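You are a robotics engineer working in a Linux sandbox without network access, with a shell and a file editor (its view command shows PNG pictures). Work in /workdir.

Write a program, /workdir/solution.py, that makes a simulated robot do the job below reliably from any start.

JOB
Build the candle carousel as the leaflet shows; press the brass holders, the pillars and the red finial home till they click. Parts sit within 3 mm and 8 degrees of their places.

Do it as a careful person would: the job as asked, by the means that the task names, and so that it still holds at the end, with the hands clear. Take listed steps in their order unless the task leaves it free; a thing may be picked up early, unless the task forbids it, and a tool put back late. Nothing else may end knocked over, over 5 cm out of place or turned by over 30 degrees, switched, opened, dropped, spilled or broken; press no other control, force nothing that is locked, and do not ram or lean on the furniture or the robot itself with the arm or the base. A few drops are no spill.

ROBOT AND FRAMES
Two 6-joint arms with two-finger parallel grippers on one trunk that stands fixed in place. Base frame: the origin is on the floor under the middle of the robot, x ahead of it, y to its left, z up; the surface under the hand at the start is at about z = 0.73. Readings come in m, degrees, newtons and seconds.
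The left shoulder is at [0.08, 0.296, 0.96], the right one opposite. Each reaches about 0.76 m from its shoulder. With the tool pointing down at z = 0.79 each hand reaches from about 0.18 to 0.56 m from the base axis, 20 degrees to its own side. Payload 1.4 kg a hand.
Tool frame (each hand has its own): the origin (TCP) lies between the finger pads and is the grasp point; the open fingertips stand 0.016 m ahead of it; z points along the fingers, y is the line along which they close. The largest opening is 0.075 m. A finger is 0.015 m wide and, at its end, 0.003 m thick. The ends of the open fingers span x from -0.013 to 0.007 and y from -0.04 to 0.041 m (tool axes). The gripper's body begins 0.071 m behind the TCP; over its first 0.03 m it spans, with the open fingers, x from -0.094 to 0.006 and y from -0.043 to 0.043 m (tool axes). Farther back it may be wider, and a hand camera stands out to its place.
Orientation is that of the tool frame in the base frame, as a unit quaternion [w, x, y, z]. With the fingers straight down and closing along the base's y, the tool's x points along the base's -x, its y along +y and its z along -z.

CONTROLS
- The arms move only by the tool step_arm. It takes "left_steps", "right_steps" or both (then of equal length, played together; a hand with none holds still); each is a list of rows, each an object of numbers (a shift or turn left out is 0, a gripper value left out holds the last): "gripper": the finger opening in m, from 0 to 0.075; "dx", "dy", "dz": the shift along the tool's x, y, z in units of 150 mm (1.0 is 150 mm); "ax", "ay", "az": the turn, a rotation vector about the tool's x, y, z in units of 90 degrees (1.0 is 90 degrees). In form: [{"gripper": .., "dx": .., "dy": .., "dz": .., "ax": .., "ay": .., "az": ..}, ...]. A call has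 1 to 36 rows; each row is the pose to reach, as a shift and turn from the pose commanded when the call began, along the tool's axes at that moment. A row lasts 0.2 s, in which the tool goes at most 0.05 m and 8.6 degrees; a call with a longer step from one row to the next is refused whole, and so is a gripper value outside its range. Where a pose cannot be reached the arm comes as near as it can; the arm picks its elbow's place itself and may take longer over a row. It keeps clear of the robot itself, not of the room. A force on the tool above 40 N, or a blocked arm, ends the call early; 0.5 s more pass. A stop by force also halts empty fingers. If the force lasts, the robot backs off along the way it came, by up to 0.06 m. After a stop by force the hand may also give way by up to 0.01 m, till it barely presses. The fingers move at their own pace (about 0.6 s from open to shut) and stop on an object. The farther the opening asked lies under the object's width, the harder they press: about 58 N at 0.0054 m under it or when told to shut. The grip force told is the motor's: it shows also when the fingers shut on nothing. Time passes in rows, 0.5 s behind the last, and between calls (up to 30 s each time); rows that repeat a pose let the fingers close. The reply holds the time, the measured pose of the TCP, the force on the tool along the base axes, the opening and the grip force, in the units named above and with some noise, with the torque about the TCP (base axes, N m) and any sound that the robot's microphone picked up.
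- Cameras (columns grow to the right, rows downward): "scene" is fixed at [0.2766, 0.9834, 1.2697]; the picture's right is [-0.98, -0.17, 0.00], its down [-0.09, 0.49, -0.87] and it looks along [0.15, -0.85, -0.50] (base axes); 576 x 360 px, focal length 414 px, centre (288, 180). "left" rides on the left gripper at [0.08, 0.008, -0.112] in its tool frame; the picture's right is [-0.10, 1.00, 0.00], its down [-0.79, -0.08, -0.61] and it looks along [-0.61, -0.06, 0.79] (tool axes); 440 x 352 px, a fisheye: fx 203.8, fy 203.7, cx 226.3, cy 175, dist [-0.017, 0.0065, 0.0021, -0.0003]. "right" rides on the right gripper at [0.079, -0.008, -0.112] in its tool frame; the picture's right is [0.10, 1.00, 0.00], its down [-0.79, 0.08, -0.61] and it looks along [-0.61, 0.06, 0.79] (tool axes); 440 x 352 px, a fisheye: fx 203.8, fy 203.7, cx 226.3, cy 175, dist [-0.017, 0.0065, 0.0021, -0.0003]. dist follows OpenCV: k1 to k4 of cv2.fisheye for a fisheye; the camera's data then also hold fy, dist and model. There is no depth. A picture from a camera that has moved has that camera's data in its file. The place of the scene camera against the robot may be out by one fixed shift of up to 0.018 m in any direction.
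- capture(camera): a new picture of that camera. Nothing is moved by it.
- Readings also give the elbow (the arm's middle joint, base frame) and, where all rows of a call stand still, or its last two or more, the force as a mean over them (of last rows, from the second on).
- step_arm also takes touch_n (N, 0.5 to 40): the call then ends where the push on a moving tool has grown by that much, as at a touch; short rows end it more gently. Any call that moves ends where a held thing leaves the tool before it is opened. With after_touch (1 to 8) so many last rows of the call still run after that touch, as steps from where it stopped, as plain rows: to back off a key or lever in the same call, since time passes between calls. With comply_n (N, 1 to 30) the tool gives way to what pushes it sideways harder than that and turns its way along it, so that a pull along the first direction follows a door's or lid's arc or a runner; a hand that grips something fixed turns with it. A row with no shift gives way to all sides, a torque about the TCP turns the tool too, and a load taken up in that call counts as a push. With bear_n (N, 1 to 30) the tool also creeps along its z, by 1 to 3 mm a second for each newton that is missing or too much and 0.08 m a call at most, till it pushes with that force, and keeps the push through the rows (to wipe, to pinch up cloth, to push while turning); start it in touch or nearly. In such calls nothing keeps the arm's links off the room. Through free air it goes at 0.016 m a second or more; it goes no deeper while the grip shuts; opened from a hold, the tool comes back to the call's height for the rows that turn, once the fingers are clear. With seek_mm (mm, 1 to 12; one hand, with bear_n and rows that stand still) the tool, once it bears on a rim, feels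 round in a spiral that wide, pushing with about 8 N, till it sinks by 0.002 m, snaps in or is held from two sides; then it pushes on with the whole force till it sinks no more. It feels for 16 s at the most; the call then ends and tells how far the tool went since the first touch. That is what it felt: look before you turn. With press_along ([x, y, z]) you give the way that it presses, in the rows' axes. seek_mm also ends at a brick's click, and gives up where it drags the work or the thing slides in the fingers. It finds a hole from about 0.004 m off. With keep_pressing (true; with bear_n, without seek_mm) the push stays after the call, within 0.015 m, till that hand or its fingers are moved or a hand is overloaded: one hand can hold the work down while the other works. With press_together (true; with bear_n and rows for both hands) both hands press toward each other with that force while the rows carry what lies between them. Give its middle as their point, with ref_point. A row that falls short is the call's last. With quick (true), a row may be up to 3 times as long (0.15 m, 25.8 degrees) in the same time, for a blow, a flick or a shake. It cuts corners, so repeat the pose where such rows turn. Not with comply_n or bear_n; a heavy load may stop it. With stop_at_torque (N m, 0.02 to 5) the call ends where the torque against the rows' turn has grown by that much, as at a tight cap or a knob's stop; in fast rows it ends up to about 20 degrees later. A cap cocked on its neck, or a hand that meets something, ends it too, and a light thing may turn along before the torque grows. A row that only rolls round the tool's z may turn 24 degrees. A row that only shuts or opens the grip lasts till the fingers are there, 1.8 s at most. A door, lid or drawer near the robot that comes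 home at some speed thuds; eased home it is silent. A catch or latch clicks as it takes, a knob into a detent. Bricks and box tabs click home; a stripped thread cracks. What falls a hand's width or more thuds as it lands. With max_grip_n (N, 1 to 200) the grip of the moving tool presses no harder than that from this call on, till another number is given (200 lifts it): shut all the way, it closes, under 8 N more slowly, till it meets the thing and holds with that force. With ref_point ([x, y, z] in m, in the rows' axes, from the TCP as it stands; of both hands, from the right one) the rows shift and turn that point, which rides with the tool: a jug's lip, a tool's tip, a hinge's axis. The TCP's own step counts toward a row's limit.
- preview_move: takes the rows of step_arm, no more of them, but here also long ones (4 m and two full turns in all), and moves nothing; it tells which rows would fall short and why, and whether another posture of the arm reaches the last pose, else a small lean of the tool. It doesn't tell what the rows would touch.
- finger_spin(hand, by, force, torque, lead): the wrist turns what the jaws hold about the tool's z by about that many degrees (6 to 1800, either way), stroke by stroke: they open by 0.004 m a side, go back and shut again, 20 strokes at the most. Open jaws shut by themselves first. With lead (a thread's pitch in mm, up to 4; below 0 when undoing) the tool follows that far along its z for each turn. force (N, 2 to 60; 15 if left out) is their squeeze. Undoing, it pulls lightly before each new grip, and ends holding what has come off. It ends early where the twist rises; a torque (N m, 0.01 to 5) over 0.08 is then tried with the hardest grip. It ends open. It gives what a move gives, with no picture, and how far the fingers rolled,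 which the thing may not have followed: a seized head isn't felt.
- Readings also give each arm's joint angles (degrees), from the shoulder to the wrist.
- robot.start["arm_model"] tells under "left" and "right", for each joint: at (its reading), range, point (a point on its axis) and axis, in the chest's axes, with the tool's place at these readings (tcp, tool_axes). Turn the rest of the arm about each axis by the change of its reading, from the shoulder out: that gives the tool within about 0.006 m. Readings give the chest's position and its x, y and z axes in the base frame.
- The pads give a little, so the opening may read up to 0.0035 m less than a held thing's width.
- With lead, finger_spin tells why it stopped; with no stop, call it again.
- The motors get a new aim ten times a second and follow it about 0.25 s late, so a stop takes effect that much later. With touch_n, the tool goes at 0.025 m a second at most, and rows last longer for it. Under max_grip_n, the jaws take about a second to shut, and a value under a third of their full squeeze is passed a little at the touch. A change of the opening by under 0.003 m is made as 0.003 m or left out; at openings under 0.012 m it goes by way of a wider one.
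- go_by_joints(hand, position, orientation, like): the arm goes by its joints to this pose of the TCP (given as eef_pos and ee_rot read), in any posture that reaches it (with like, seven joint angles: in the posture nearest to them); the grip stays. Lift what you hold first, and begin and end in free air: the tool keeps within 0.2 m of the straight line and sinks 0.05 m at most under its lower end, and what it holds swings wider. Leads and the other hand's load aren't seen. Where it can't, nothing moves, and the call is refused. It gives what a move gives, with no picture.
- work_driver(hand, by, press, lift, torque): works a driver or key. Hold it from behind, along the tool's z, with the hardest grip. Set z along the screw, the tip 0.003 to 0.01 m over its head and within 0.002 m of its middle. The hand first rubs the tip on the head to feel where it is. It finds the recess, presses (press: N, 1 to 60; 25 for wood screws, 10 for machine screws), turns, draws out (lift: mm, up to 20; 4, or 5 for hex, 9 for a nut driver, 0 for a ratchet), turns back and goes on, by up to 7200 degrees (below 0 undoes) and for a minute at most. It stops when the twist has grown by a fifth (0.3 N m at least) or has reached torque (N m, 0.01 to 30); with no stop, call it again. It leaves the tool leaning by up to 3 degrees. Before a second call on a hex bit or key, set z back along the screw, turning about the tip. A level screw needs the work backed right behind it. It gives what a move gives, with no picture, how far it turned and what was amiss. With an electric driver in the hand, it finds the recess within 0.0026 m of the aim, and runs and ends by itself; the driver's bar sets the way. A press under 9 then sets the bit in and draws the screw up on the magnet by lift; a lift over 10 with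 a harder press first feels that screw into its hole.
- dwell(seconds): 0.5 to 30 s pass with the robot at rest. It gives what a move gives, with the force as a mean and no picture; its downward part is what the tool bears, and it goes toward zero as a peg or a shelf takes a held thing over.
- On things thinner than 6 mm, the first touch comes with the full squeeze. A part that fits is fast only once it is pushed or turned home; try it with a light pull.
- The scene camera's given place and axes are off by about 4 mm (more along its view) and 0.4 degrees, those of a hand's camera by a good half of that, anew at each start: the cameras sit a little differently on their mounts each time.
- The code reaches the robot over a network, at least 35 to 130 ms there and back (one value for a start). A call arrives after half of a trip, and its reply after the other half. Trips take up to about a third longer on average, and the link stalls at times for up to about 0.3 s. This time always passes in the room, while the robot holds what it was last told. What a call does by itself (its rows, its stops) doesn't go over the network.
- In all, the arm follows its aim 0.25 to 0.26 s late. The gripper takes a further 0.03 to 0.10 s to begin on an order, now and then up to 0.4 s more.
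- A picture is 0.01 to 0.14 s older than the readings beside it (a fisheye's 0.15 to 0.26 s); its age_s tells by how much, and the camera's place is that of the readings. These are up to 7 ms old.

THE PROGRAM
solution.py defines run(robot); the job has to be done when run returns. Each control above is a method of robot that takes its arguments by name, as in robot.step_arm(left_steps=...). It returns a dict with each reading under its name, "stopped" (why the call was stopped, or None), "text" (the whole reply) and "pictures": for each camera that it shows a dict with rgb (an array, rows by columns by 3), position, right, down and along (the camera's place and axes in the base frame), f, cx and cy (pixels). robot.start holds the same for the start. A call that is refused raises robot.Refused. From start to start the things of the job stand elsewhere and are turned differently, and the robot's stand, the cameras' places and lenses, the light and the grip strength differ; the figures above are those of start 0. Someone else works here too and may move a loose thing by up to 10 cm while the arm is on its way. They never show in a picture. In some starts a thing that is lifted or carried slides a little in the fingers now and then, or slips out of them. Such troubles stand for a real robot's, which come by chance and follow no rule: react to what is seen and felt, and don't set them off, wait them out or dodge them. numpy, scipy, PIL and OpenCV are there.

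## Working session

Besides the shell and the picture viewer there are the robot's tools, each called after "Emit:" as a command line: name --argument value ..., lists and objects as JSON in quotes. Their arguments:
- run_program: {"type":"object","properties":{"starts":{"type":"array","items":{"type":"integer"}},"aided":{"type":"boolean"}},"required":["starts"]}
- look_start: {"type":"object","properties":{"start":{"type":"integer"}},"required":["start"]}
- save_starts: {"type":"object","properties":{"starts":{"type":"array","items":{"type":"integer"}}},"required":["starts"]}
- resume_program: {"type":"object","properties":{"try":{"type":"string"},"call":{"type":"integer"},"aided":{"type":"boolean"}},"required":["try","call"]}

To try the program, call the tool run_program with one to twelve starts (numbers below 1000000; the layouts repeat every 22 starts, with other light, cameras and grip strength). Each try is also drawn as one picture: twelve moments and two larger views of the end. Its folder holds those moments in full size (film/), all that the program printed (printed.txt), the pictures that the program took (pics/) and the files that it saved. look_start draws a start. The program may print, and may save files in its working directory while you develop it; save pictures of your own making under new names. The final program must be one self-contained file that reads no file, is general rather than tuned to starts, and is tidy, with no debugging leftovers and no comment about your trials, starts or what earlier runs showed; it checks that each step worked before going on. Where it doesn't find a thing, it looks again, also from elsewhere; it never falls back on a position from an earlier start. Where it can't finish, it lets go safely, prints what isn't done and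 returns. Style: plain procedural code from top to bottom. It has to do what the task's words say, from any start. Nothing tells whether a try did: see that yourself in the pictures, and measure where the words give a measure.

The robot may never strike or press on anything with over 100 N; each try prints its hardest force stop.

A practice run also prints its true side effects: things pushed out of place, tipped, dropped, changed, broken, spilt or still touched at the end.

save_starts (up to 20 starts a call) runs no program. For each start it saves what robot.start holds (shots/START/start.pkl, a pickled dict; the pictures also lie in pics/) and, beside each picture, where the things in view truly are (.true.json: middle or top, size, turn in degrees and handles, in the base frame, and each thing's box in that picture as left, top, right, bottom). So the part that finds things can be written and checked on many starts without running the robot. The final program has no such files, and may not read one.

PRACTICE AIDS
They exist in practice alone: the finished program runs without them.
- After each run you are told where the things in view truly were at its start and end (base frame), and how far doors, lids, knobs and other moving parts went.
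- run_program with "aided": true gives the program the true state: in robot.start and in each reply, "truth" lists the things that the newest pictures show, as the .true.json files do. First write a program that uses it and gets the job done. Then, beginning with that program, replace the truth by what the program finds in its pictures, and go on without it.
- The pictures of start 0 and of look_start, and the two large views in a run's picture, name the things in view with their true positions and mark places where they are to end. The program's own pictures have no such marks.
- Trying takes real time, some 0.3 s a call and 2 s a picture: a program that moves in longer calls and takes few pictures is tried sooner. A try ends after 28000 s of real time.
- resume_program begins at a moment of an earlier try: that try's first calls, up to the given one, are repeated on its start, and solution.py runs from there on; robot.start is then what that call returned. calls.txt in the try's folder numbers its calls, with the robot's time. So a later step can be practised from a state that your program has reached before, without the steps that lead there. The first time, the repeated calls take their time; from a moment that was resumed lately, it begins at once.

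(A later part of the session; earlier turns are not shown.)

```bash
cd /workdir && cat src/40_space.py src/50_arm.py src/60_watch.py
```

```text
# ---------------------------------------------------------------- room to move

# height along the tool, x of the finger's far edge and its thickness (mm)
FINGER = [(14.5, -6, 3), (10, -10.5, 4.5), (4, -14, 6), (-3, -19.5, 7.2), (-11, -25, 9.4), (-20, -31, 12), (-31, -41, 16), (-45, -55, 20), (-59, -94, 24)]
WRIST = np.array([(x, y, -81, 12) for x in (-84, -62, -42, -22, 0) for y in (-34, -12, 12, 34)] + [(-44, 0, z, 33) for z in (-110, -135, -160, -185)]
                 + [(-88, 0, -166, 35), (89, 0, -124, 26)] + [(x, 0, -126, 11) for x in (-5, 10, 25, 40, 55)]) / 1000
TRUNK = [block('room', (400, 850, 76), (-45, 0, 775)), lathe('room', disc(50, 0, 700), (0, 0, 850))]
TRUNK += [lathe('room', disc(40, 0, 130), (60, y, 850)) for y in (-300, 300)]


def hand_balls(opening):
    """Rows of x, y, z, radius that fill the hand, in the tool's frame."""
    finger = [(x, side * (opening * 500 + thick / 2), z, thick / 2) for z, far, thick in FINGER for side in (-1, 1)
              for x in np.linspace(far + thick / 2, 7 - thick / 2, 4 + (z < -50))]
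    return np.vstack([np.array(finger) / 1000, WRIST])


def load_balls(kind):
    """Balls that fill a part, in its own frame."""
    balls = []
    for body in SHAPES[kind]:
        if 'size' in body:
            balls += [(0, y, .005, .012) for y in np.linspace(-.07, .07, 9)]
        for r, low, high in body.get('solids', ()):
            if r > .016:
                t = (high - low) / 2
                balls += [(x, y, low + t, t) for x, y, _ in ring(r - t, .015)[0] * (r - t)]
            else:
                balls += [(0, 0, z, r) for z in low + (high - low) * fractions(high - low, max(r, .008))[:, 0]]
    return np.array(balls)


def arm_balls(hand, Q, balls):
    """The centres and radii of the balls of hand and arm at the joint angles Q."""
    frames = chain(hand, Q)
    joints = [T[..., None, :3, 3] for T in frames]
    links = [joints[a] + (joints[a + 1] - joints[a]) * np.linspace(start, 1, n)[:, None] for a, start, n in ((1, .4, 4), (2, .15, 7))]
    centres = np.concatenate([apply(frames[-1], balls[:, :3])] + links, -2)
    return centres, np.r_[balls[:, 3], np.full(11, .04)]


def distance(body, X):
    Y = (X - body['T'][:3, 3]) @ body['T'][:3, :3]
    if 'size' in body:
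        d = np.abs(Y - body['middle']) - body['size'] / 2
        return norm(np.maximum(d, 0)) + np.minimum(d.max(-1), 0)
    r, low, high = np.array(body['solids']).T
    a, b = np.hypot(Y[:, 0], Y[:, 1])[:, None] - r, np.abs(Y[:, 2:] - (low + high) / 2) - (high - low) / 2
    return (np.hypot(np.maximum(a, 0), np.maximum(b, 0)) + np.minimum(np.maximum(a, b), 0)).min(1)


def gaps(hand, Q, balls, scene, allowance, cap):
    if not len(Q):
        return np.zeros(0)
    X, radius = arm_balls(hand, Q, balls)
    radius = radius + allowance * np.r_[np.clip(norm(balls[:, :3]) / .1 - .2, 0, 1), np.ones(11)]
    n, gap = len(radius), np.full(X.shape[0] * X.shape[1], cap)
    X, radius = X.reshape(-1, 3), np.tile(radius, len(Q))
    squares, lowest = (X * X).sum(1), X[:, 2] - radius - cap
    for body in scene:
        middle = apply(body['T'], body['middle'])
        top = middle[2] + (np.abs(body['T'][2, :3]) @ body['size'] / 2 if 'size' in body else body['reach'])
        near = np.nonzero((squares - 2 * X @ middle + middle @ middle < (body['reach'] + radius + cap) ** 2) & (lowest < top))[0]
        if len(near):
            gap[near] = np.minimum(gap[near], distance(body, X[near]) - radius[near])
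    return gap.reshape(-1, n).min(1)


def trunk(hand):
    return [dict(body, T=pose(ARM[hand]['error'][6:9]) @ body['T']) for body in TRUNK]


def room(hand, Q, balls, scene, allowance=0., cap=.05):
    """The least gap, up to cap, between arm and scene at each of the joint angles Q; balls far from the fingertips count as larger.
    The robot keeps its own distance from its trunk, and does so by its readings."""
    found = []
    for part in np.array_split(Q, len(Q) // 1000 + 1):
        gap, near = gaps(hand, part, balls, scene, allowance, cap), forward(hand, part)[:, 0, 3] < .35
        read = part[near] - ARM[hand]['true'] + ARM[hand]['q']
        gap[near] = np.minimum(gap[near], gaps(hand, read, balls, trunk(hand), 0, cap + .01) - .01)
        found.append(gap)
    return np.concatenate(found)


def arm_bodies(hand, q, opening):
    """An arm at the joint angles q, as an obstacle for the other."""
    T, wide = forward(hand, q), opening * 1000
    X, radius = arm_balls(hand, q, WRIST)
    found = [dict(lathe('room', disc(1000 * r + 10, -1000 * r - 10, 1000 * r + 10)), T=pose(x)) for x, r in zip(X, radius) if r > .02]
    boxes = [((120, max(wide + 66, 100), 60), (-.043, 0, -.1)), ((62, wide + 44, 60), (-.019, 0, -.04)), ((110, 36, 36), (.03, 0, -.144))]
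    return found + [dict(block('room', size), T=T @ pose(at)) for size, at in boxes]


def obstacles(hand, without=(), other_arm=True):
    """All that this hand may run into."""
    scene = bodies(('seen', 'backdrop', 'solid'), (hand,) + tuple(without)) + trunk(hand)
    other = ARM[OTHER[hand]]
    return scene + (arm_bodies(OTHER[hand], other['true'], other['opening']) if other_arm else [])


def own_balls(hand):
    """The balls of the hand as it is, with what it carries."""
    balls = [hand_balls(ARM[hand]['opening'])]
    for name, thing in WORLD.items():
        if thing['parent'] == hand:
            load = load_balls(thing['kind'])
            balls.append(np.column_stack([apply(thing['T'], load[:, :3]), load[:, 3]]))
    return np.vstack(balls)


def travel(a, b):
    """Roughly how far the hand goes between two sets of joint angles."""
    return norm((a - b) * [.5, .5, .4, .25, .18, .12])


def between(a, b, step):
    return np.linspace(a, b, int(np.ceil(travel(a, b) / step)) + 1)[1:] if travel(a, b) > 1e-9 else b[None]


def route(hand, goal, margin=.025):
    """Waypoints of a free path from the arm's place to the joint angles `goal`, or None."""
    start, balls, scene = ARM[hand]['true'], own_balls(hand), obstacles(hand)
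    ends = room(hand, np.array([start, goal]), balls, scene)
    if ends[1] < .004:
        return None

    def free(a, b):
        Q = between(a, b, .012)
        need = np.minimum(ends[0] - .003 + .15 * travel(Q, start), ends[1] - .003 + .15 * travel(Q, goal))
        good = room(hand, Q, balls, scene) >= np.minimum(need, margin)
        return Q[:len(Q) if good.all() else good.argmin()], good.all()

    def shortened(path):
        short = [start]
        while len(path) > 1:
            path = path[next(i for i in range(len(path) - 1, 0, -1) if i == 1 or free(path[0], path[i])[1]):]
            short.append(path[0])
        return short[1:]

    if free(start, goal)[1]:
        return [goal]
    for lift in (.03, .06, .1, .15):
        for back in (0, .6):
            path = [start, *inverse(hand, pose(lift * np.array([-back, 0, 1])) @ forward(hand, np.array([start, goal]))), goal]
            if leeway(np.array(path[1:3])).min() > 2 and all(free(a, b)[1] for a, b in zip(path[:-1], path[1:])):
                return shortened(path)
    trees = [[[start]], [[goal]]]
    for attempt in range(200):
        target = start + (goal - start) * RNG.random() + RNG.standard_normal(6) * min(.15 + .01 * attempt, .7) - [0, .2, .05, 0, 0, 0]
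        target, tips = np.clip(target, LOW, HIGH), {}
        for side in (attempt % 2, 1 - attempt % 2):
            branch = min(trees[side], key=lambda path: travel(path[-1], target))
            Q, reached = free(branch[-1], target)
            if not len(Q):
                break
            target, tips[side] = Q[-1], branch + [Q[-1]]
            trees[side].append(tips[side])
        if len(tips) == 2 and reached:
            return shortened(tips[0] + tips[1][-2::-1])
    return None


# ---------------------------------------------------------------- what the arms read, and where they truly are

WIDE = .075
BACKLASH = np.radians([.35, 0, 0, 0, 0, 0])
DRIFT = spread(1.1, .25)
STIFFNESS = np.array([80, 80, 80, 10, 10, 10])
MOUNT = {'left': pose((.0795, .0077, -.1121), turn(np.radians([-28.45, -31.36, 91.76]))),
         'right': pose((.0795, -.0077, -.1121), turn(np.radians([-30.58, -27.72, 81.08])))}
# the outline of a fingertip as its camera sees it (mm, y from the finger's inner face)
TIP = np.array([(-31.1, 0, -21.4), (-21.1, 0, -5.4), (-14.2, 0, 3.7), (-8.2, .4, 13.7), (4.8, .8, 18.6), (4.8, 3.8, 16.7),
                (4.8, 5.4, 7.7), (4.8, 7.2, -3.3), (4.8, 11.2, -17.3)]) / 1000


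def read_joints(reply, hand):
    """The joint readings, sharpened by the finer reading of the tool's pose."""
    a, s = np.radians(reply[hand + '_joint angles']), -SIDE[hand]
    q = np.array([s * a[0], a[1], a[3], a[4], s * (a[5] - np.pi / 2), s * a[6]])
    read = pose(reply[hand + '_eef_pos'] + ARM[hand]['error'][6:9], Rotation.from_quat(np.roll(reply[hand + '_ee_rot'], -1)).as_matrix())
    weight = np.repeat([1e4, 1.2e3], 3)
    J = np.vstack([jacobian(hand, q, read[:3, 3]) * weight[:, None], np.eye(6) / 6e-4])
    return q + np.linalg.lstsq(J, np.r_[change(forward(hand, q), read) * weight, np.zeros(6)], rcond=None)[0]


def wake(robot):
    """An arm's error has 20 terms: 6 joint offsets, the shoulder's shift (3) and lean (2), 3 for sag and 6 local ones."""
    WORLD.clear()
    for hand in SIDE:
        sizes = np.r_[np.radians([2, 1.2, 1.2, 2.5, 2.5, 2.5]), .014, .014, .005, .008, .008, .04, .03, .1, np.sqrt(np.diag(DRIFT))]
        arm = ARM[hand] = dict(error=np.zeros(20), cov=np.diag(sizes ** 2), slack=np.zeros(6), mount=MOUNT[hand], mount_cov=spread(2.5, .001),
                               lag=np.radians([.35, 1.4, 1, 1.2, .7, .5]), sag=np.zeros(6), kick=np.radians([1.05, 2.8, 2, 2.05, 1.6, 1.2]), still=True)
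        arm['q'] = arm['aim'] = read_joints(robot.start, hand)
    note(robot.start)
    resume(robot)


def error_gain(hand, q, point):
    """How the pose of a point that rides on the tool depends on the terms of the arm's error."""
    T, J, eye = forward(hand, q), jacobian(hand, q, point), np.eye(3)
    sag = J * jacobian(hand, q, apply(T, (-.03, 0, -.12)))[2]
    lean = np.vstack([np.cross(eye, point - shoulder(hand)).T, eye])
    local = np.vstack([np.cross(eye, point - T[:3, 3]).T, eye])
    return np.hstack([J, np.eye(6, 3), lean[:, :2], sag[:, 1:4], np.eye(6, 3), local])


def reckon(hand):
    arm = ARM[hand]
    q = arm['q'] + arm['slack'] + arm['error'][:6]
    T = forward(hand, q)
    arm['T'] = moved(T, error_gain(hand, q, T[:3, 3])[:, 9:] @ arm['error'][9:])
    arm['true'] = inverse(hand, arm['T'])


def note(reply):
    """Takes in a reply. What is known of an arm's local error fades as the arm moves on."""
    for hand, arm in ARM.items():
        q = read_joints(reply, hand)
        keep = np.exp(-max(travel(q, arm['q']) - .0005, 0) / .2)
        fade = np.r_[np.ones(14), np.full(6, keep)]
        arm['error'], arm['cov'] = arm['error'] * fade, arm['cov'] * np.outer(fade, fade)
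        arm['cov'][14:, 14:] += (1 - keep ** 2) * DRIFT
        arm['slack'] = np.clip(arm['slack'] - (q - arm['q']), -BACKLASH / 2, BACKLASH / 2)
        arm.update(q=q, opening=reply[hand + '_opening'], force=np.array(reply[hand + '_wrist_force']), angles=list(reply[hand + '_joint angles']))
        reckon(hand)
    return reply


def follow(hand, view):
    """Sets the hand to where its fresh view was taken from."""
    ARM[hand]['error'][14:] += change(where(hand), view['T'] @ inv(ARM[hand]['mount']))
    reckon(hand)


def learn(hand, H, expected, view):
    """Updates the arm's error from a camera pose that was expected and then measured."""
    arm = ARM[hand]
    S = H @ arm['cov'] @ H.T
    gain = arm['cov'] @ H.T @ np.linalg.inv(S)
    arm['error'] = arm['error'] + gain @ change(expected, view['T'])
    arm['cov'] = arm['cov'] - gain @ (S - view['cov']) @ gain.T
    reckon(hand)
    follow(hand, view)


def calibrate(hand, view):
    """Finds the camera's place on its hand from the outline of the empty fingers."""
    arm, rows = ARM[hand], []
    for side in (-1, 1):
        P = (TIP + [0, arm['opening'] / 2, 0]) * [1, side, 1]
        rows += [np.r_[a + f * (b - a), (a - b) * side] for a, b in zip(P[:-1], P[1:]) for f in (.125, .375, .625, .875)]
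    X, tangent = np.split(np.array(rows), 2, 1)
    bare = dict(view, T=arm['mount'])
    for sigma in (4, 2, 1):
        edge = dict(X=X, side=unit(np.cross(X - bare['T'][:3, 3], tangent)), want=np.tile([0, 0, 1.2], (len(X), 1)))
        d, quality, gain = search(bare, edge, sigma)
        x, cov = solve(-twist(gain, X, bare['T']), d, quality, sigma, np.linalg.inv(arm['mount_cov']), change(arm['mount'], bare['T']))
        bare['T'] = moved(bare['T'], x)
    arm['mount'], arm['mount_cov'] = bare['T'], cov + spread(.4, .001)


def hide_hand(view, hand, border):
    T, half = where(hand), ARM[hand]['opening'] / 2
    for side in (-1, 1):
        levels = [[(x, side * (half + y / 1000), z / 1000) for x in (far / 1000, .007) for y in (0, thick)] for z, far, thick in [(16, -4, 3)] + FINGER + [(-75, -94, 26)]]
        for a, b in zip(levels[:-1], levels[1:]):
            hide(view, apply(T, a + b), border)


def hide_arm(view, hand):
    X, radius = arm_balls(hand, ARM[hand]['true'], WRIST)
    for x, r in zip(X, radius):
        across = np.linalg.svd((x - view['T'][:3, 3])[None])[2][1:]
        if norm(x - view['T'][:3, 3]) > 1.5 * r:
            hide(view, x + (r + .004) * ring(1, 1)[0][:, :2] @ across, 2)


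def hide_trunk(view, hand):
    height, width = view['mask'].shape
    y, x = np.mgrid[2:height:4, 2:width:4]
    index = cast(trunk(hand), view['T'][:3, 3], rays(view, np.column_stack([x.ravel(), y.ravel()])))[1]
    view['mask'][cv2.resize(cv2.dilate(np.uint8(index >= 0).reshape(x.shape), np.ones((3, 3))), (width, height)) > 0] = 0


def shoot(robot, hand, bare=False):
    """A picture from where the hand is believed to be, with the robot masked out."""
    if not ARM[hand]['still'] or not ARM[OTHER[hand]]['still']:
        note(robot.dwell(seconds=.5))
        for arm in ARM.values():
            arm['still'] = True
    view = develop(robot.capture(camera=hand)['pictures'][hand])
    if bare:
        calibrate(hand, view)
    view['T'], view['hand'] = where(hand) @ ARM[hand]['mount'], hand
    hide_hand(view, hand, 2)
    hide_hand(view, OTHER[hand], 1)
    hide_arm(view, OTHER[hand])
    hide_trunk(view, hand)
    return view


def place_view(hand, view, touched=False):
    """Locates a view's camera against the kit; this also corrects the arm's error. After a touch, arm and base may have given way."""
    arm, expected = ARM[hand], view['T']
    H = error_gain(hand, arm['true'], expected[:3, 3])
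    arm['cov'][14:, 14:] += spread(2, .5) if touched else spread(.3, .08)
    base = where('base')
    locate(view, H @ arm['cov'] @ H.T, spread((2, 2, .01), (.01, .01, 1)) if touched else spread((.1, .1, .01), (.01, .01, .05)))
    if view['fit'] > .25:
        learn(hand, H, expected, view)
    else:
        view['T'], view['cov'] = expected, H @ arm['cov'] @ H.T
        put('base', base)
    return view


def look(robot, hand, bare=False, touched=False):
    return place_view(hand, shoot(robot, hand, bare), touched)


# ---------------------------------------------------------------- moving

def rows(hand, Q, opening=None):
    steps = inv(forward(hand, ARM[hand]['aim'])) @ forward(hand, Q)
    turns = rotvec(steps[:, :3, :3])
    for i in range(1, len(turns)):
        turns[i] = min(turns[i], turns[i] - 2 * np.pi * unit(turns[i]), key=lambda v: norm(v - turns[i - 1]))
    values = np.hstack([steps[:, :3, 3] / .15, turns / (np.pi / 2)])
    grip = {} if opening is None else {'gripper': float(opening)}
    return {hand + '_steps': [dict(zip(('dx', 'dy', 'dz', 'ax', 'ay', 'az'), row), **grip) for row in values.tolist()]}


def allowed(robot, hand, Q):
    """Whether the robot would let the arm follow these true joint angles."""
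    Q = Q[np.unique(np.linspace(0, len(Q) - 1, 30).round().astype(int))] - (ARM[hand]['true'] - ARM[hand]['q'])
    try:
        text = robot.preview_move(**rows(hand, np.clip(Q, LOW, HIGH)))['text']
        if 'fall short' in text or leeway(Q[-1]) <= 0: say('   preview', D(Q[-1]).round(), len(Q), text[:200])  #D
        return leeway(Q[-1]) > 0 and 'fall short' not in text
    except robot.Refused:
        return False


def resume(robot):
    """Sets the aims of both arms to where they are; at the start and after a stop they are not known."""
    for hand, arm in ARM.items():
        arm['aim'], arm['still'] = arm['q'], False
        T = forward(hand, arm['aim'])
        try:
            reply = note(robot.go_by_joints(hand=hand, position=(T[:3, 3] - arm['error'][6:9]).tolist(), like=arm['angles'],
                                            orientation=np.roll(Rotation.from_matrix(T[:3, :3]).as_quat(), 1).tolist()))
            heard(hand, reply)  #D
        except robot.Refused as refusal:
            say('resume refused', refusal)  #D
            continue
        if reply['stopped']:
            arm['aim'] = arm['q']


def command(robot, hand, Q, opening=None, **options):
    """Sends rows of motor aims; returns the last reply."""
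    arm, Q = ARM[hand], np.clip(Q, LOW, HIGH)
    while True:
        turned = norm(rotvec((inv(forward(hand, arm['aim'])) @ forward(hand, Q[:36]))[:, :3, :3]))
        count = max(np.cumprod(turned < 2.3).sum(), 1)
        before = dict(arm)  #D
        reply = note(robot.step_arm(**rows(hand, Q[:count], opening), quick=True, **options))
        record(hand, before, Q[:count], reply)  #D
        arm['aim'], arm['still'], Q = Q[count - 1], False, Q[count:]
        heard(hand, reply)  #D
        if reply['stopped'] or 'out of reach' in reply['text']:
            resume(robot)
            return dict(reply, stopped=reply['stopped'] or 'out of reach')
        if not len(Q):
            return reply


def drive(robot, hand, Q, opening=None):
    """Follows true joint angles row by row. Each aim leads by the joint's friction, which is learned on the way."""
    arm = ARM[hand]
    Q = np.asarray(Q) - (arm['true'] - arm['q'] - arm['slack'])
    steps = np.diff(np.vstack([arm['q'] + arm['slack'], Q]), axis=0)
    way = np.clip(steps / np.radians(.08), -1, 1)
    Q = Q + way * BACKLASH / 2
    reply = command(robot, hand, Q + way * arm['lag'] + arm['sag'], opening)
    if not reply['stopped']:
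        short = np.clip(Q[-1] - arm['q'], -.015, .015) * (np.abs(way[-2:].sum(0)) == 2)
        arm['lag'] = np.clip(arm['lag'] + .2 * short * way[-1], 0, .06)
        arm['sag'] = arm['sag'] + .2 * short
    return reply


def ease(Q, step=.035):
    """Rows along the waypoints Q that start and end gently."""
    s = np.r_[0, np.cumsum(np.maximum(travel(Q[1:], Q[:-1]), np.abs(np.diff(Q, axis=0)).sum(1) * .12) + 1e-9)]
    f = np.linspace(0, 1, int(np.ceil(1.4 * s[-1] / step)) + 3)[1:]
    f = f - .8 * np.sin(2 * np.pi * f) / (2 * np.pi)
    return np.stack([np.interp(f * s[-1], s, column) for column in Q.T], 1)


def go(robot, hand, T, opening=None):
    """Takes the hand to a pose along a free path; tells whether there was one."""
    goal = inverse(hand, T)
    for margin in (.03, .045, .018, .01) if leeway(goal) > -1 else ():
        path = route(hand, goal, margin)
        Q = path and ease(np.array([ARM[hand]['true']] + path))
        if path and allowed(robot, hand, Q):
            return not drive(robot, hand, Q, opening)['stopped']
    say('no way for', hand, T[:3, 3], 'leeway %.0f' % leeway(goal), 'gaps', room(hand, np.array([ARM[hand]['true'], goal]), own_balls(hand), obstacles(hand)) * 1000)  #D
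    return False


def straight(hand, T0, T1, n):
    x = change(T0, T1)
    return inverse(hand, np.array([moved(T0, f * x) for f in np.linspace(0, 1, n + 1)[1:]]))


def glide(robot, hand, T, step=.008, opening=None):
    """Moves the hand along a straight line."""
    Q = straight(hand, where(hand), T, 10)
    return drive(robot, hand, ease(np.vstack([ARM[hand]['true'], Q]), step), opening)


def grip(robot, hand, opening, force=200):
    arm = ARM[hand]
    return command(robot, hand, [arm['q'] + arm['sag']] * (5 if force > 50 else 9), opening, max_grip_n=force)


def nudge(robot, hand, dq):
    """A small step of some joints. A short pulse frees a joint from its friction for a moment; its size is learned."""
    arm, gain = ARM[hand], np.array([.5, .5, .5, .38, .32, .5])
    q, way = arm['q'], np.sign(dq)
    dq = dq + (arm['slack'] + way * BACKLASH / 2) * np.abs(way)
    small = np.abs(dq) < np.radians([.7, .5, .5, .9, .7, .7])
    rest, lead = q + arm['sag'], dq + way * arm['lag']
    pulse = np.where(small, way * arm['kick'] + dq / gain, lead + .5 * way * arm['lag'])
    reply = command(robot, hand, [rest, rest + pulse, rest + np.where(small, dq, lead)])
    short = (q + dq - arm['q']) * way * small
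    arm['kick'] = arm['kick'] + np.clip(.5 * short / gain + np.radians(.15) * (short > .8 * np.abs(dq)), -.008, .008)
    return reply


def settle(robot, hand, point, target, tolerance, tries=6):
    """Nudges a point of the tool to a target until it is within the tolerance along x, y and z; tells whether it is."""
    for attempt in range(tries + 1):
        at = apply(where(hand), point)
        miss = (target - at) / tolerance
        if norm(miss) < 1 or attempt == tries:
            return norm(miss) < 1
        J, options = jacobian(hand, ARM[hand]['true'], at), []
        J = np.vstack([J[:3] / np.reshape(tolerance, (-1, 1)), J[3:] / np.radians(3)])
        for joints in ([3], [4], [0], [3, 4], [0, 3], [1, 3, 4], [0, 1, 3], [2, 4], [1, 2, 4], [0, 1, 2]):
            dq = np.zeros(6)
            dq[joints] = np.linalg.lstsq(J[:, joints], np.r_[miss, 0, 0, 0], rcond=None)[0]
            doubt = (np.radians([.05, .15, .15, .05, .04, .05]) + .15 * np.abs(dq)) * (dq != 0)
            options.append((norm(J @ dq - np.r_[miss, 0, 0, 0]) ** 2 + .5 * np.sum((J * doubt) ** 2), dq))
        nudge(robot, hand, min(options, key=lambda option: option[0])[1])


# ---------------------------------------------------------------- choosing where to look from

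def vantages(hand, X, across, ahead, n=2500):
    """Tool poses, best first, from which this hand's camera sees the points X and much of the kit, if it can square to the
    direction `across`. They keep clear of the other arm, also at the joint angles `ahead`."""
    target, mount, other = X.mean(0), ARM[hand]['mount'], OTHER[hand]
    azimuth, rise = bearing(hand, target) + RNG.uniform(-110, 110, n), RNG.uniform(8 if target[2] < MAT + .1 else -5, 60, n)
    reach = RNG.uniform(.13, .33, n)
    sight = (spin(2, np.radians(azimuth)) @ spin(1, np.radians(rise)))[:, :3, 0]
    eye = target - sight * reach[:, None]
    T = pointing(np.zeros(3), azimuth + RNG.uniform(-45, 45, n), 90 - rise - RNG.uniform(-5, 40, n))
    T[:, :3, 3] = eye - T[:, :3, :3] @ mount[:3, 3]
    seen, Q = unit(apply(inv(T @ mount), X)), inverse(hand, T)
    clear = (seen[..., 1] < -.2) | ((np.abs(seen[..., 0]) < .18) & (seen[..., 1] < .05))
    good = (leeway(Q) > 4) & (clear & (seen[..., 2] > .76)).all(1)
    T, Q, eye, sight, reach = T[good], Q[good], eye[good], sight[good], reach[good]
    if not len(T):
        return T
    scene = obstacles(hand) + [body for q in ahead for body in arm_bodies(other, q, WIDE)]
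    load = [name for name in WORLD if WORLD[name]['parent'] == other]
    gap = room(hand, Q, own_balls(hand), scene + [dict(b, T=pose(-.05 * UP) @ b['T']) for b in bodies(('seen', 'solid')) if b['names'][0] in load])
    balls, radius = arm_balls(other, ARM[other]['true'], hand_balls(ARM[other]['opening']))
    scene, shown = [b for b in bodies(('seen',)) if b['names'][0] not in load], np.zeros(len(T))
    for x in X:
        D = unit(eye - x)
        blocked = ((balls - x) @ D.T > 0) & (norm(balls - x)[:, None] ** 2 - ((balls - x) @ D.T) ** 2 < (radius[:, None] + .002) ** 2)
        shown += ~blocked.any(0) & (cast([b for b in scene if distance(b, x[None])[0] > .001], x, D)[0] > reach)
    marks = unit(apply(inv(T @ mount), apply(where('base'), .108 * ring(1, .5)[0] + .02 * UP)))
    kit = ((marks[..., 1] < .15) & (marks[..., 2] > .62)).mean(1)
    score = shown / len(X) * .13 / reach * np.minimum(gap / .03, 1) * (.3 + .7 * kit) * (.15 + norm(np.cross(sight, across)) ** 2)
    order = np.argsort(.08 * travel(Q, ARM[hand]['true']) - score)
    return T[order[gap[order] > .018]]


def watch(robot, hand, X, across, ahead=()):
    """Takes the hand to a place from which its camera sees the points X."""
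    return any(go(robot, hand, T, WIDE) for T in vantages(hand, X, across, ahead)[:5])
```

```bash
cd /workdir && cat src/70_find.py src/72_seek.py src/80_plan.py
```

```text
# ---------------------------------------------------------------- finding the kit

def in_kit(x, y, z=0):
    return where('kit') @ pose(np.array([x, y, z]) / 1000)


def lay_out(T):
    """Enters the kit as it is packed."""
    WORLD.clear()
    add('kit', T)
    add('base', T, 'kit')
    add('crossbar', in_kit(118, -240, 12.5), 'kit')
    for i in range(4):
        add(f'candle {i}', in_kit(-145, -170 - 60 * i), 'kit')
    for i in range(2):
        add(f'pillar {i}', in_kit(25, -165 - 65 * i, 3), 'kit')


def guess_kit(view):
    """Where the grey mat with the brown base on it matches a plan view of the picture best."""
    step, best = .005, (-2, None)
    x, y = np.meshgrid(np.arange(0, 1.1, step), np.arange(-.8, .9, step), indexing='ij')
    uv = project(view, np.dstack([x, y, 0 * x + MAT + .008]))
    seen = lookup(view['mask'], uv).astype(np.float32)
    warmth = np.minimum(lookup(view['colours'][..., :2].sum(2), uv), 1.2) * seen
    u, v = np.meshgrid(np.arange(-46, 47) * step, np.arange(-90, 91) * step, indexing='ij')
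    for yaw in np.radians([0, -10, 10, -20, 20]):
        a, b = u * np.cos(yaw) + v * np.sin(yaw), v * np.cos(yaw) - u * np.sin(yaw)
        used = ((np.abs(a + .02) < .195) & (np.abs(b) < .43)).astype(np.float32)
        warm = used * ((np.abs(a + .02) > .17) | (np.abs(b) > .4) | (np.hypot(a, b) < .108))
        n, k, w, wk, ww = [cv2.matchTemplate(image, kernel, cv2.TM_CCORR)
                           for image, kernel in ((seen, used), (seen, warm), (warmth, used), (warmth, warm), (warmth * warmth, used))]
        score = (n * wk - w * k) / np.sqrt(np.maximum((n * k - k * k) * (n * ww - w * w), 1e5)) * np.minimum(n / 5000, 1) - .4 * abs(yaw)
        i, j = np.unravel_index(score.argmax(), score.shape)
        best = max(best, (score[i, j], pose((x[i + 46, 0], y[0, j + 90], MAT)) @ spin(2, yaw)), key=lambda item: item[0])
    return best[1]


# bearing from the shoulder, distance, tilt and yaw of poses that overlook the table (left arm; mirrored for the right)
OVERLOOKS = [(-35, .3, 12, -15), (0, .38, 22, 0), (-50, .23, 0, -10), (5, .19, 0, 0), (42, .28, 6, 10)]


def overlook(robot, hand, toward, reach, tilt, yaw):
    point = SHOULDER[hand] + reach * turn(UP * np.radians(SIDE[hand] * toward))[:, 0] + UP * (.05 if tilt > 10 else .025)
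    return go(robot, hand, pointing(point, SIDE[hand] * yaw, tilt), WIDE)


def park(robot, hand):
    if norm(where(hand)[:3, 3] - SHOULDER[hand] - [.2, .035 * SIDE[hand], .025]) > .03:
        overlook(robot, hand, 10, .2, 0, 10)


def look_down(robot, hand, point, swing=0):
    """A view from high above on a point of the table."""
    toward, distance = SIDE[hand] * bearing(hand, point), norm(point[:2] - SHOULDER[hand][:2])
    reach = np.clip(distance - .08, .2, .38)
    overlook(robot, hand, toward, reach, np.clip(np.degrees(np.arctan2(distance - reach + .08, .34)) - 15, -10, 35), toward / 2 + swing)
    return look(robot, hand, bare=ARM[hand]['opening'] > WIDE - .002)


def find_kit(robot, hand):
    """Ties an arm to the kit, and enters the kit if it is not known yet; returns the view that did it, or None."""
    for place in OVERLOOKS:
        overlook(robot, hand, *place)
        view = shoot(robot, hand, bare=True)
        expected, guess, known = view['T'], guess_kit(view), 'kit' in WORLD
        if not known:
            lay_out(guess)
        view['T'] = where('kit') @ inv(guess) @ expected
        for _ in range(2):
            locate(view, spread((12, 12, 7), 2.5), spread(.01, .01))
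            if view['fit'] > .45:
                learn(hand, error_gain(hand, ARM[hand]['true'], expected[:3, 3]), expected, view)
                return view
        if not known:
            WORLD.clear()
    return None


# ---------------------------------------------------------------- finding loose parts

# how a part may lie: degrees between its axis and the vertical
RESTS = {'holder': (0, 42, 105, 180), 'fir': (0, 90, 101), 'finial': (0, 90, 114), 'candle': (0, 90), 'pillar': (0, 90),
         'turntable': (0, 29, 42, 108), 'fan': (0,), 'crossbar': (0,), 'base': (0,)}
SHADES = np.array([[.5, -.5, 0], [.5, .5, .35], [0, 0, 1]])


def shown(kind):
    return [body for body in SHAPES[kind] if body['role'] in VISIBLE]


def middle(name):
    return apply(where(name), apply(SHAPES[WORLD[name]['kind']][0]['T'], SHAPES[WORLD[name]['kind']][0]['middle']))


def resting(kind, R):
    """How high a part's origin lies above the ground when it is turned by R."""
    if kind == 'crossbar':
        return 0 * R[..., 2, 2]
    r, z = np.vstack([body['profile'] for body in shown(kind) if 'profile' in body]).T
    return (r * norm(R[..., :2, 2])[..., None] - z * R[..., 2, 2, None]).max(-1)


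def grounds(X):
    """The heights of table, mat and base, each with the mask of the points X that may rest on it."""
    x, y, _ = apply(inv(where('kit')), X).T
    off_mat = np.maximum(np.abs(x + .02) - .17, np.abs(y) - .4)
    off_base = norm(X[:, :2] - where('base')[:2, 3]) - .108
    on_table = (x > -.245) & (x < .19) & (y < .455) & (y > -.58)
    return [(TABLE, on_table & (off_mat > -.003)), (MAT, (off_mat < .015) & (off_base > 0)), (MAT + .02, off_base < .005)]


def evidence(view, without):
    """For each material, from -1 to 1: how much more each pixel looks like it than like the known scene; and that scene's depth."""
    y, x = np.mgrid[:224:2, :view['mask'].shape[1]:2]
    scene, names = bodies(VISIBLE, without) + [b for b in bodies(('solid',)) if b['colour'] == 'room'], list(MATERIALS)
    depth, index = cast(scene, view['T'][:3, 3], rays(view, np.column_stack([x.ravel(), y.ravel()]) + .5))
    label = np.array([-1 if b['role'] == 'solid' else names.index(b['colour']) for b in scene] + [names.index('room')])[index]
    depth, label = [a.reshape(x.shape).repeat(2, 0).repeat(2, 1) for a in (depth, label)]
    colours, usable = view['colours'][:224], (view['mask'][:224] > 0) & (label >= 0)
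    mat = usable & (label == 0)
    shades = (colours - np.median(colours[mat] if mat.any() else colours.reshape(-1, 3), 0)) @ SHADES.T
    like = [(1 + (((shades - SHADES @ m[:3]) / m[3:]) ** 2).sum(2) / 5) ** -4 / np.prod(m[3:]) for m in MATERIALS.values()]
    for name, weight in (('white', 8000), ('rack', 1500)):
        like[names.index(name)] += weight * (view['image'][:224].min(2) > 230)
    known = sum((cv2.dilate(np.float32(label == i), np.ones((3, 3))) + .05) * p for i, p in enumerate(like)) + 1
    return {name: np.float32((1.05 * p - known) / (.95 * p + known) * usable) for name, p in zip(names, like)}, depth


def sightings(kind, views, proofs, count):
    """The likeliest places of the middles of parts of this kind, by the colour of their main body."""
    body, step = shown(kind)[-1 if kind == 'fan' else 0], .004
    x, y = np.meshgrid(np.arange(-.27, .2, step), np.arange(-.58, .48, step), indexing='ij')
    X = apply(where('kit'), np.column_stack([x.ravel(), y.ravel(), 0 * x.ravel()]))
    width = .06 if kind == 'fan' else .5 * norm(body['size'][::2]) if kind == 'crossbar' else .7 * body['profile'][:, 0].max()
    options = []
    for height in (0, .013, .03):
        total, seen = 0, .7
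        for view, (proof, _) in zip(views, proofs):
            uv = project(view, (X + UP * height).reshape(x.shape + (3,)))
            total += lookup(np.pad(np.maximum(proof[body['colour']], 0), ((0, 1), (0, 0))), uv)
            seen += lookup(view['mask'], uv)
        options.append(cv2.GaussianBlur(np.float32(total / seen), (0, 0), .7 * width / step).ravel())
    score, found = np.max(options, 0) - 2 * ~np.any([ok for _, ok in grounds(X)], 0), []
    while len(found) < count and score.max() > .03:
        i = score.argmax()
        found.append(X[i] + UP * (0, .013, .03)[np.argmax(options, 0)[i]])
        score[norm(X - X[i]) < width + .018] = -2
    return found


def match(kind, views, proofs, point, radius):
    """Lays each way in which the part may rest near a point over the views; returns scores and poses, best first."""
    parts, turns = shown(kind), {'fan': range(0, 36, 6), 'crossbar': range(0, 180, 6)}.get(kind, range(0, 360, 15))
    R = np.array([spin(2, np.radians(a)) @ spin(1, np.radians(t)) for t in RESTS[kind] for a in (turns if t % 180 or kind in ('fan', 'crossbar') else [0])])
    centre = SHAPES[kind][0]['middle']
    reach = max(norm(apply(b['T'], b['middle']) - centre) + b['reach'] for b in parts[:3])
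    x, y = np.meshgrid(*[np.linspace(-radius, radius, 21)] * 2)
    X = point * [1, 1, 0] + np.column_stack([x.ravel(), y.ravel(), 0 * x.ravel()])
    X = np.vstack([X[ok] + UP * z for z, ok in grounds(X)])
    if not len(X):
        return []
    T = pose(UP * resting(kind, R[:, :3, :3])[:, None] - apply(R, centre[None])[:, 0] * [1, 1, 0]) @ R
    heights, total, area = apply(T, centre[None])[:, 0], np.zeros((len(T), len(X))), np.zeros(len(T))
    for view, (proof, depth) in zip(views, proofs):
        eye, at = view['T'][:3, 3], project(view, point)
        scale = 1.1 * view['f'][0] / norm(point - eye)
        if not lookup(cv2.dilate(view['mask'], np.ones((9, 9))), at[None]):
            continue
        pixel = max(reach * scale / 24, .7)
        inner, outer = [np.arange(-n, n + 1) * pixel for n in (int(reach * scale / pixel) + 2, int((reach + 1.5 * radius + .03) * scale / pixel) + 4)]
        D, uv = rays(view, at + np.dstack(np.meshgrid(inner, inner)).reshape(-1, 2)), at + np.dstack(np.meshgrid(outer, outer))
        open_ = lookup(np.float32(depth > norm(point - eye) - .015), uv) * (np.abs(uv - view['centre']) < [220, 175]).all(2) * (uv[..., 1] < 223)
        patches = {b['colour']: np.float32(lookup(proof[b['colour']], uv) * open_) for b in parts}
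        for i in range(len(T)):
            _, index = cast([dict(b, T=pose(point - heights[i]) @ T[i] @ b['T']) for b in parts], eye, D)
            label = np.array([b['colour'] for b in parts] + [''])[index].reshape(len(inner), -1)
            scores = sum(cv2.matchTemplate(patch, np.float32(label == colour), cv2.TM_CCORR) for colour, patch in patches.items())
            total[i] += lookup(scores, (project(view, X + heights[i]) - at) / pixel + (len(scores) - 1) / 2)[:] * pixel ** 2
            area[i] += (index >= 0).sum() * pixel ** 2 * (lookup(view['mask'], uv) * open_)[len(scores) // 2:, len(scores) // 2:][:len(inner), :len(inner)][label != ''].mean()
    best = total.argmax(1)
    return sorted([(total[i, j] / (np.median(area) + 30), pose(X[j]) @ T[i]) for i, j in enumerate(best)], key=lambda item: -item[0])


def cover(name, views, proofs):
    """How well the colours within the thing's outline agree with it: the sum over its pixels in plain sight, and their number."""
    parts, total, area = [b for b in bodies(VISIBLE) if b['names'][0] == name], 0, 0
    for view, (proof, depth) in zip(views, proofs):
        size = int(1.2 * view['f'][0] * max(norm(apply(b['T'], b['middle']) - middle(name)) + b['reach'] for b in parts) / norm(middle(name) - view['T'][:3, 3]))
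        offsets = np.arange(-size, size + 1, 1 + size // 40)
        uv = (project(view, middle(name)).round() + np.dstack(np.meshgrid(offsets, offsets)).reshape(-1, 2)).astype(int)
        uv = uv[(uv >= 0).all(1) & (uv < depth.shape[::-1]).all(1)]
        t, index = cast(parts, view['T'][:3, 3], rays(view, uv))
        seen = (t < depth[uv[:, 1], uv[:, 0]]) & (view['mask'][uv[:, 1], uv[:, 0]] > 0)
        total += sum(proof[b['colour']][uv[:, 1], uv[:, 0]][seen & (index == i)].sum() for i, b in enumerate(parts)) * (1 + size // 40) ** 2
        area += seen.sum() * (1 + size // 40) ** 2
    return total, area


def face_holes(name, views, period):
    """Turns a thing about its axis to where its holes are darkest and the firs on it greenest."""
    T, holes, scores = where(name), SHAPES[WORLD[name]['kind']][0]['holes'], []
    firs = [other for other in WORLD if WORLD[other]['parent'] == name and WORLD[other]['kind'] == 'fir']
    turns = np.radians(np.arange(-period / 2, period / 2, 2))
    for a in turns:
        put(name, T @ spin(2, a))
        X, score = apply(where(name), holes[:, :3]), 0
        for view in views:
            around = project(view, X[:, None] + np.vstack([np.zeros(3), 1.9 * holes[0, 3] * ring(1, 1)[0] @ T[:3, :3].T]))
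            light = lookup(view['colours'], around)[..., 2]
            score += np.sum(np.clip(np.sort(light[:, 1:], 1)[:, 1] - light[:, 0], 0, .5) * lookup(view['mask'], around[:, 0]))
            for fir in firs:
                uv = project(view, apply(where(fir), UP * np.array([[.02], [.034], [.046]])))
                score += np.mean(np.clip(lookup(view['colours'], uv) @ [-1, 1, 0], 0, 1) * lookup(view['mask'], uv))
        scores.append(score)
    put(name, T @ spin(2, turns[np.argmax(np.convolve(scores, [1, 2, 1], 'same') - .15 * np.abs(turns))]))


def examine(name, views, guesses):
    """Measures a loose part from each of some guesses at its pose and keeps the best; tells whether edges and colours agree with that."""
    proofs, results = [evidence(view, (name,)) for view in views], []
    for T in guesses:
        put(name, T)
        upright = abs(T[2, 2]) > .99
        doubt = spread((3, 3, 4 if WORLD[name]['kind'] == 'turntable' and len(views) > 1 else 1), (1.5, 1.5, 4) if upright else (3, 3, 7))
        share = fit({name: doubt}, views, wide=upright)
        if WORLD[name]['kind'] == 'turntable':
            face_holes(name, views, 120)
            share = fit({name: doubt}, views)
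        results.append((share - .1 * (T[2, 2] < -.9),) + cover(name, views, proofs) + (where(name),))
    scale = np.median([area for _, _, area, _ in results]) + 30
    share, total, area, T = max(results, key=lambda result: result[0] + result[1] / scale)
    say('   examine', name, ' '.join('t%.0f:%.2f+%.2f' % (angle(r[3][:3, 2], UP), r[0], r[1] / scale) for r in results))  #D
    put(name, T)
    WORLD[name]['views'] = views
    return min(share, total / (area + 30)) > .15 and share + total / (area + 30) > .6


def distinct(matches, count):
    """The best few of the matches that differ clearly in the direction of their axis."""
    kept = []
    for score, T in matches:
        if len(kept) < count and score > matches[0][0] - .2 and all(angle(T[:3, 2], other[:3, 2]) > 35 for other in kept):
            kept.append(T)
    return kept


def nearest(views, point, count):
    """The indices of the nearest views that show a point."""
    showing = [i for i, view in enumerate(views) if lookup(view['mask'], project(view, point[None]))[0]]
    return sorted(showing, key=lambda i: norm(views[i]['T'][:3, 3] - point))[:count]


def leash(kind):
    """How far from a sighting a part's middle may lie."""
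    return .035 if kind in ('fan', 'turntable', 'crossbar', 'pillar', 'base') else .018


def spot(names, views):
    """Enters those of the missing parts that the views show."""
    for kind in dict.fromkeys(name.split()[0] for name in names):
        missing, proofs, found = [name for name in names if name.split()[0] == kind], [evidence(view, ()) for view in views], []
        for point in sightings(kind, views, proofs, len(missing) + 3):
            near = nearest(views, point, 3)
            found.append((match(kind, [views[i] for i in near], [proofs[i] for i in near], point, leash(kind)), [views[i] for i in near]))
        for matches, near in sorted([item for item in found if item[0] and item[0][0][0] > .1], key=lambda item: -item[0][0][0]):
            point = apply(matches[0][1], SHAPES[kind][0]['middle'])
            if missing and all(norm(middle(other) - point) > .02 for other in WORLD if WORLD[other]['kind'] == kind):
                add(missing[0], matches[0][1])
                if examine(missing[0], near, distinct(matches, 3)):
                    missing.pop(0)
                else:
                    del WORLD[missing[0]]


def still_there(name, view):
    """Checks and refines a part's pose with a close view."""
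    kind, point = WORLD[name]['kind'], middle(name)
    if WORLD[name]['parent']:
        return examine(name, [view], [where(name)])
    matches = match(kind, [view], [evidence(view, (name,))], point, .018)
    if not matches or matches[0][0] < .2:
        return False
    views = [view] + WORLD[name]['views'][:2] * int(norm(apply(matches[0][1], SHAPES[kind][0]['middle']) - point) < .014)
    return examine(name, views, [where(name)] * (len(views) > 1) + distinct(matches, 4))


PARTS = ['fan', 'turntable', 'crossbar'] + [f'{kind} {i}' for kind, n in (('pillar', 2), ('fir', 3), ('holder', 4), ('candle', 4)) for i in range(n)] + ['finial']
SURVEY = [('left', -120, 120), ('left', -90, 340), ('right', -120, -110), ('right', -60, -370)]


def survey(robot, views=(), near=None):
    """Looks over the table until every part is known; if given, first around the point `near`. Tells whether all are."""
    views = list(views)
    for attempt in range(3):
        places = [(hand, in_kit(x + 40 * attempt, y + 50 * (0, 1, -1)[attempt])[:3, 3]) for hand, x, y in SURVEY]
        if near is not None and not attempt:
            hand = min(SIDE, key=lambda h: norm(near - SHOULDER[h]))
            places = [(hand, near + [0, y, 0]) for y in (-.06, .06)]
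        for hand, point in places:
            park(robot, OTHER[hand])
            views.append(look_down(robot, hand, point, 25 * (0, 1, -1)[attempt]))
        spot([name for name in PARTS if name not in WORLD], views)
        if all(name in WORLD for name in PARTS):
            return True
    return False


# ---------------------------------------------------------------- choosing how to hold a part

PAD = np.array([-.002, 0, .008])
# in mm: the width between the pads, the opening to come and go with, the places along the part to hold it by, and how deep it sits in its seat
GRIPS = {'holder': (21.4, 40, (21, 24), 9), 'pillar': (17.6, 32, (62, 82, 117), 11), 'turntable': (7, 32, (95, 130), 23.5),
         'fir': (26, 39, (20, 24), 7), 'candle': (14, 28, (38, 48), 16), 'crossbar': (25, 36, (-68, -26, 0, 18, 26, 68), 58),
         'fan': (30, 44, (27, 30), 40), 'finial': (19.6, 33, (9, 12, 15), 9)}
# the rests on which a part may be laid down for a new grip
LAYS = {'holder': (42, 105), 'fir': (90,), 'finial': (0, 90), 'candle': (90,), 'pillar': (90,), 'turntable': (29,), 'fan': (0,), 'crossbar': (0,)}
REGRIP = 1.6


def likes(kind):
    """The turns about its axis that leave a part alike."""
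    return spin(2, np.radians(range(0, 360, {'turntable': 120, 'crossbar': 180}.get(kind, 10))))


@functools.cache
def holds(kind):
    """The ways to hold a part, as tool poses in its frame."""
    width, _, places, _ = GRIPS[kind]
    if kind == 'crossbar':
        return np.array([pose((0, y / 1000, .005)) @ spin(1, np.radians(across)) @ pointing(np.zeros(3), 90, along) @ pose(-PAD - UP * less)
                         for y in places for along in range(-32, 49, 8) for across in range(-36, 37, 6) for less in (.002, .004)])
    yaws, shallow = (range(0, 120, 12), (0,)) if kind == 'turntable' else ((0,), (0, .003))
    G = np.array([pointing(UP * s / 1000, yaw, tilt) @ pose(-PAD - UP * less) for s in places for tilt in range(-119, 120, 7) for yaw in yaws for less in shallow])
    balls = hand_balls(width / 1000)
    X = apply(G, balls[:, :3]).reshape(-1, 3)
    gap = np.min([distance(body, X) for body in SHAPES[kind] if 'profile' in body], 0).reshape(len(G), -1) - balls[:, 3]
    by_flange = [pointing(UP * .0107, 0, tilt) @ pose(-PAD) for tilt in range(-175, 180, 10) if kind == 'holder' and abs(tilt) > 50]
    return np.array([*G[(gap > np.where(balls[:, 2] < -.07, .004, -.0007)).all(1)], *by_flange])


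def awkward(kind, G):
    """How ill the holds G suit the seating of a part."""
    lean = np.degrees(np.arctan2(-G[:, 2, 0], -G[:, 2, 2]))
    pad = apply(G, PAD[None])[:, 0]
    shallow = np.abs(pad[:, 2] - .005) if kind == 'crossbar' else norm(pad[:, :2])
    return (lean / np.where(lean > 0, 50, 32)) ** 2 + (G[:, 2, 1] / .45) ** 2 + (norm(pad) / .14) ** 2 + 80 * shallow


def backed(T, distance):
    return T @ pose((0, 0, -distance))


def strain(hand, name, T, rise):
    """How tight it is for the open hand to reach the tool poses T along its fingers, and to rise from them; infinite where it cannot."""
    shape, T = T.shape[:-2], T.reshape(-1, 4, 4)
    cost, live = np.full(len(T), np.inf), np.nonzero(T[:, 2, 2] < -.2)[0]
    live = live[leeway(inverse(hand, T[live])) > 2]
    T = T[live]
    Q = inverse(hand, np.array([T, backed(T, .02), backed(T, .05), pose(UP * rise / 2) @ T, pose(UP * rise) @ T]))
    slack, gap = leeway(Q).min(0), np.full(len(live), .015)
    scene, balls = obstacles(hand, [name], False), hand_balls(GRIPS[WORLD[name]['kind']][1] / 1000)
    for q in Q:
        good = (slack > 2) & (gap > .0005)
        gap[good] = np.minimum(gap[good], room(hand, q[good], balls, scene, .007, .015))
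    good = (slack > 2) & (gap > .0005)
    stretch = np.maximum(62 - np.degrees(Q[0, good, 2]), 0) / 25
    cost[live[good]] = (.003 / (gap[good] + .001)) ** 2 + (4 / slack[good]) ** 2 + stretch ** 2
    return cost.reshape(shape)


def seating(hand, name, G, seats):
    """For each hold: the cost of the best way to seat the part, and the part's pose then."""
    kind = WORLD[name]['kind']
    goals = (np.array(seats)[:, None] @ likes(kind)).reshape(-1, 4, 4)
    cost = strain(hand, name, goals @ G[:, None], GRIPS[kind][3] / 1000 + .014)
    return cost.min(1) + awkward(kind, G), goals[cost.argmin(1)]


def free_rests(name):
    """Poses in which the part could lie on the mat, clear of all else."""
    kind, n = WORLD[name]['kind'], 3000
    R = spin(2, RNG.uniform(0, 2 * np.pi, n)) @ spin(1, np.radians(RNG.choice(LAYS[kind], n)))
    T = where('kit') @ pose(np.column_stack([RNG.uniform(-.16, .05, n), RNG.uniform(-.36, .36, n), resting(kind, R[:, :3, :3])])) @ R
    balls = load_balls(kind)
    X = apply(T, balls[:, :3]).reshape(-1, 3)
    gap = np.min([distance(b, X) for b in bodies(('seen', 'solid'), [name]) if b['colour'] != 'mat'], 0).reshape(n, -1) - balls[:, 3]
    on_mat = (np.abs(apply(inv(where('kit')), X)[:, :2] + [.02, 0]) < [.16, .39]).all(1).reshape(n, -1)
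    return T[((gap > .018) & on_mat).all(1)][:max(30000 // len(holds(kind)), 40)]


def laying(hand, name, G, rests):
    """The cost of the hand at each rest with each hold, and the part's pose then."""
    goals = rests[:, None] @ spin(2, np.radians([0, 180] if WORLD[name]['kind'] != 'turntable' else [0, 120, 240]))
    cost = strain(hand, name, goals @ G[:, None, None], .03)
    return cost.min(2), goals[np.arange(len(rests)), cost.argmin(2)]


def detours(name, seats):
    """Rests for the part, each with the cost of seating it from there."""
    rests, G = free_rests(name), holds(WORLD[name]['kind'])
    direct, at_rest = [np.concatenate([costs(hand, name, G, goals)[0] for hand in SIDE]) for costs, goals in ((seating, seats), (laying, rests))]
    onward = direct
    for _ in range(2):
        values = (at_rest + onward[:, None]).min(0) + REGRIP
        onward = np.minimum(direct, (at_rest + values).min(1))
    return rests[np.isfinite(values)], values[np.isfinite(values)]


def choose(hand, name, G, seats, detour):
    """For each hold: the cost of the rest of the work, the pose to bring the part to, and whether that is its seat."""
    cost, goals = seating(hand, name, G, seats)
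    if detour is None or not len(detour[0]):
        return cost, goals, np.full(len(G), True)
    lay, poses = laying(hand, name, G, detour[0])
    best, ways = (lay + detour[1]).argmin(1), np.arange(len(G))
    via = lay[ways, best] + detour[1][best]
    return np.minimum(cost, via), np.where((cost <= via)[:, None, None], goals, poses[ways, best]), cost <= via


def plan(name, seats, detour=None):
    """The best way to take a loose part: its cost, the hand and the tool's pose."""
    kind, options = WORLD[name]['kind'], [(np.inf, None, None)]
    for hand in SIDE:
        T = where(name) @ likes(kind) @ holds(kind)[:, None]
        take = strain(hand, name, T, .04)
        for tried in WORLD[name].get('tried', ()):
            take += 1.5 * np.exp(-(angle(T[..., :3, 1] * np.sign(T[..., :3, 1] @ tried[:3, 1])[..., None], tried[:3, 1]) + angle(T[..., :3, 2], tried[:3, 2])) / 25)
        ways = np.nonzero(np.isfinite(take.min(1)))[0]
        if len(ways):
            cost = take[ways].min(1) + choose(hand, name, holds(kind)[ways], seats, detour)[0]
            way = ways[cost.argmin()]
            options.append((cost.min(), hand, T[way, take[way].argmin()]))
    return min(options, key=lambda option: option[0])
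```

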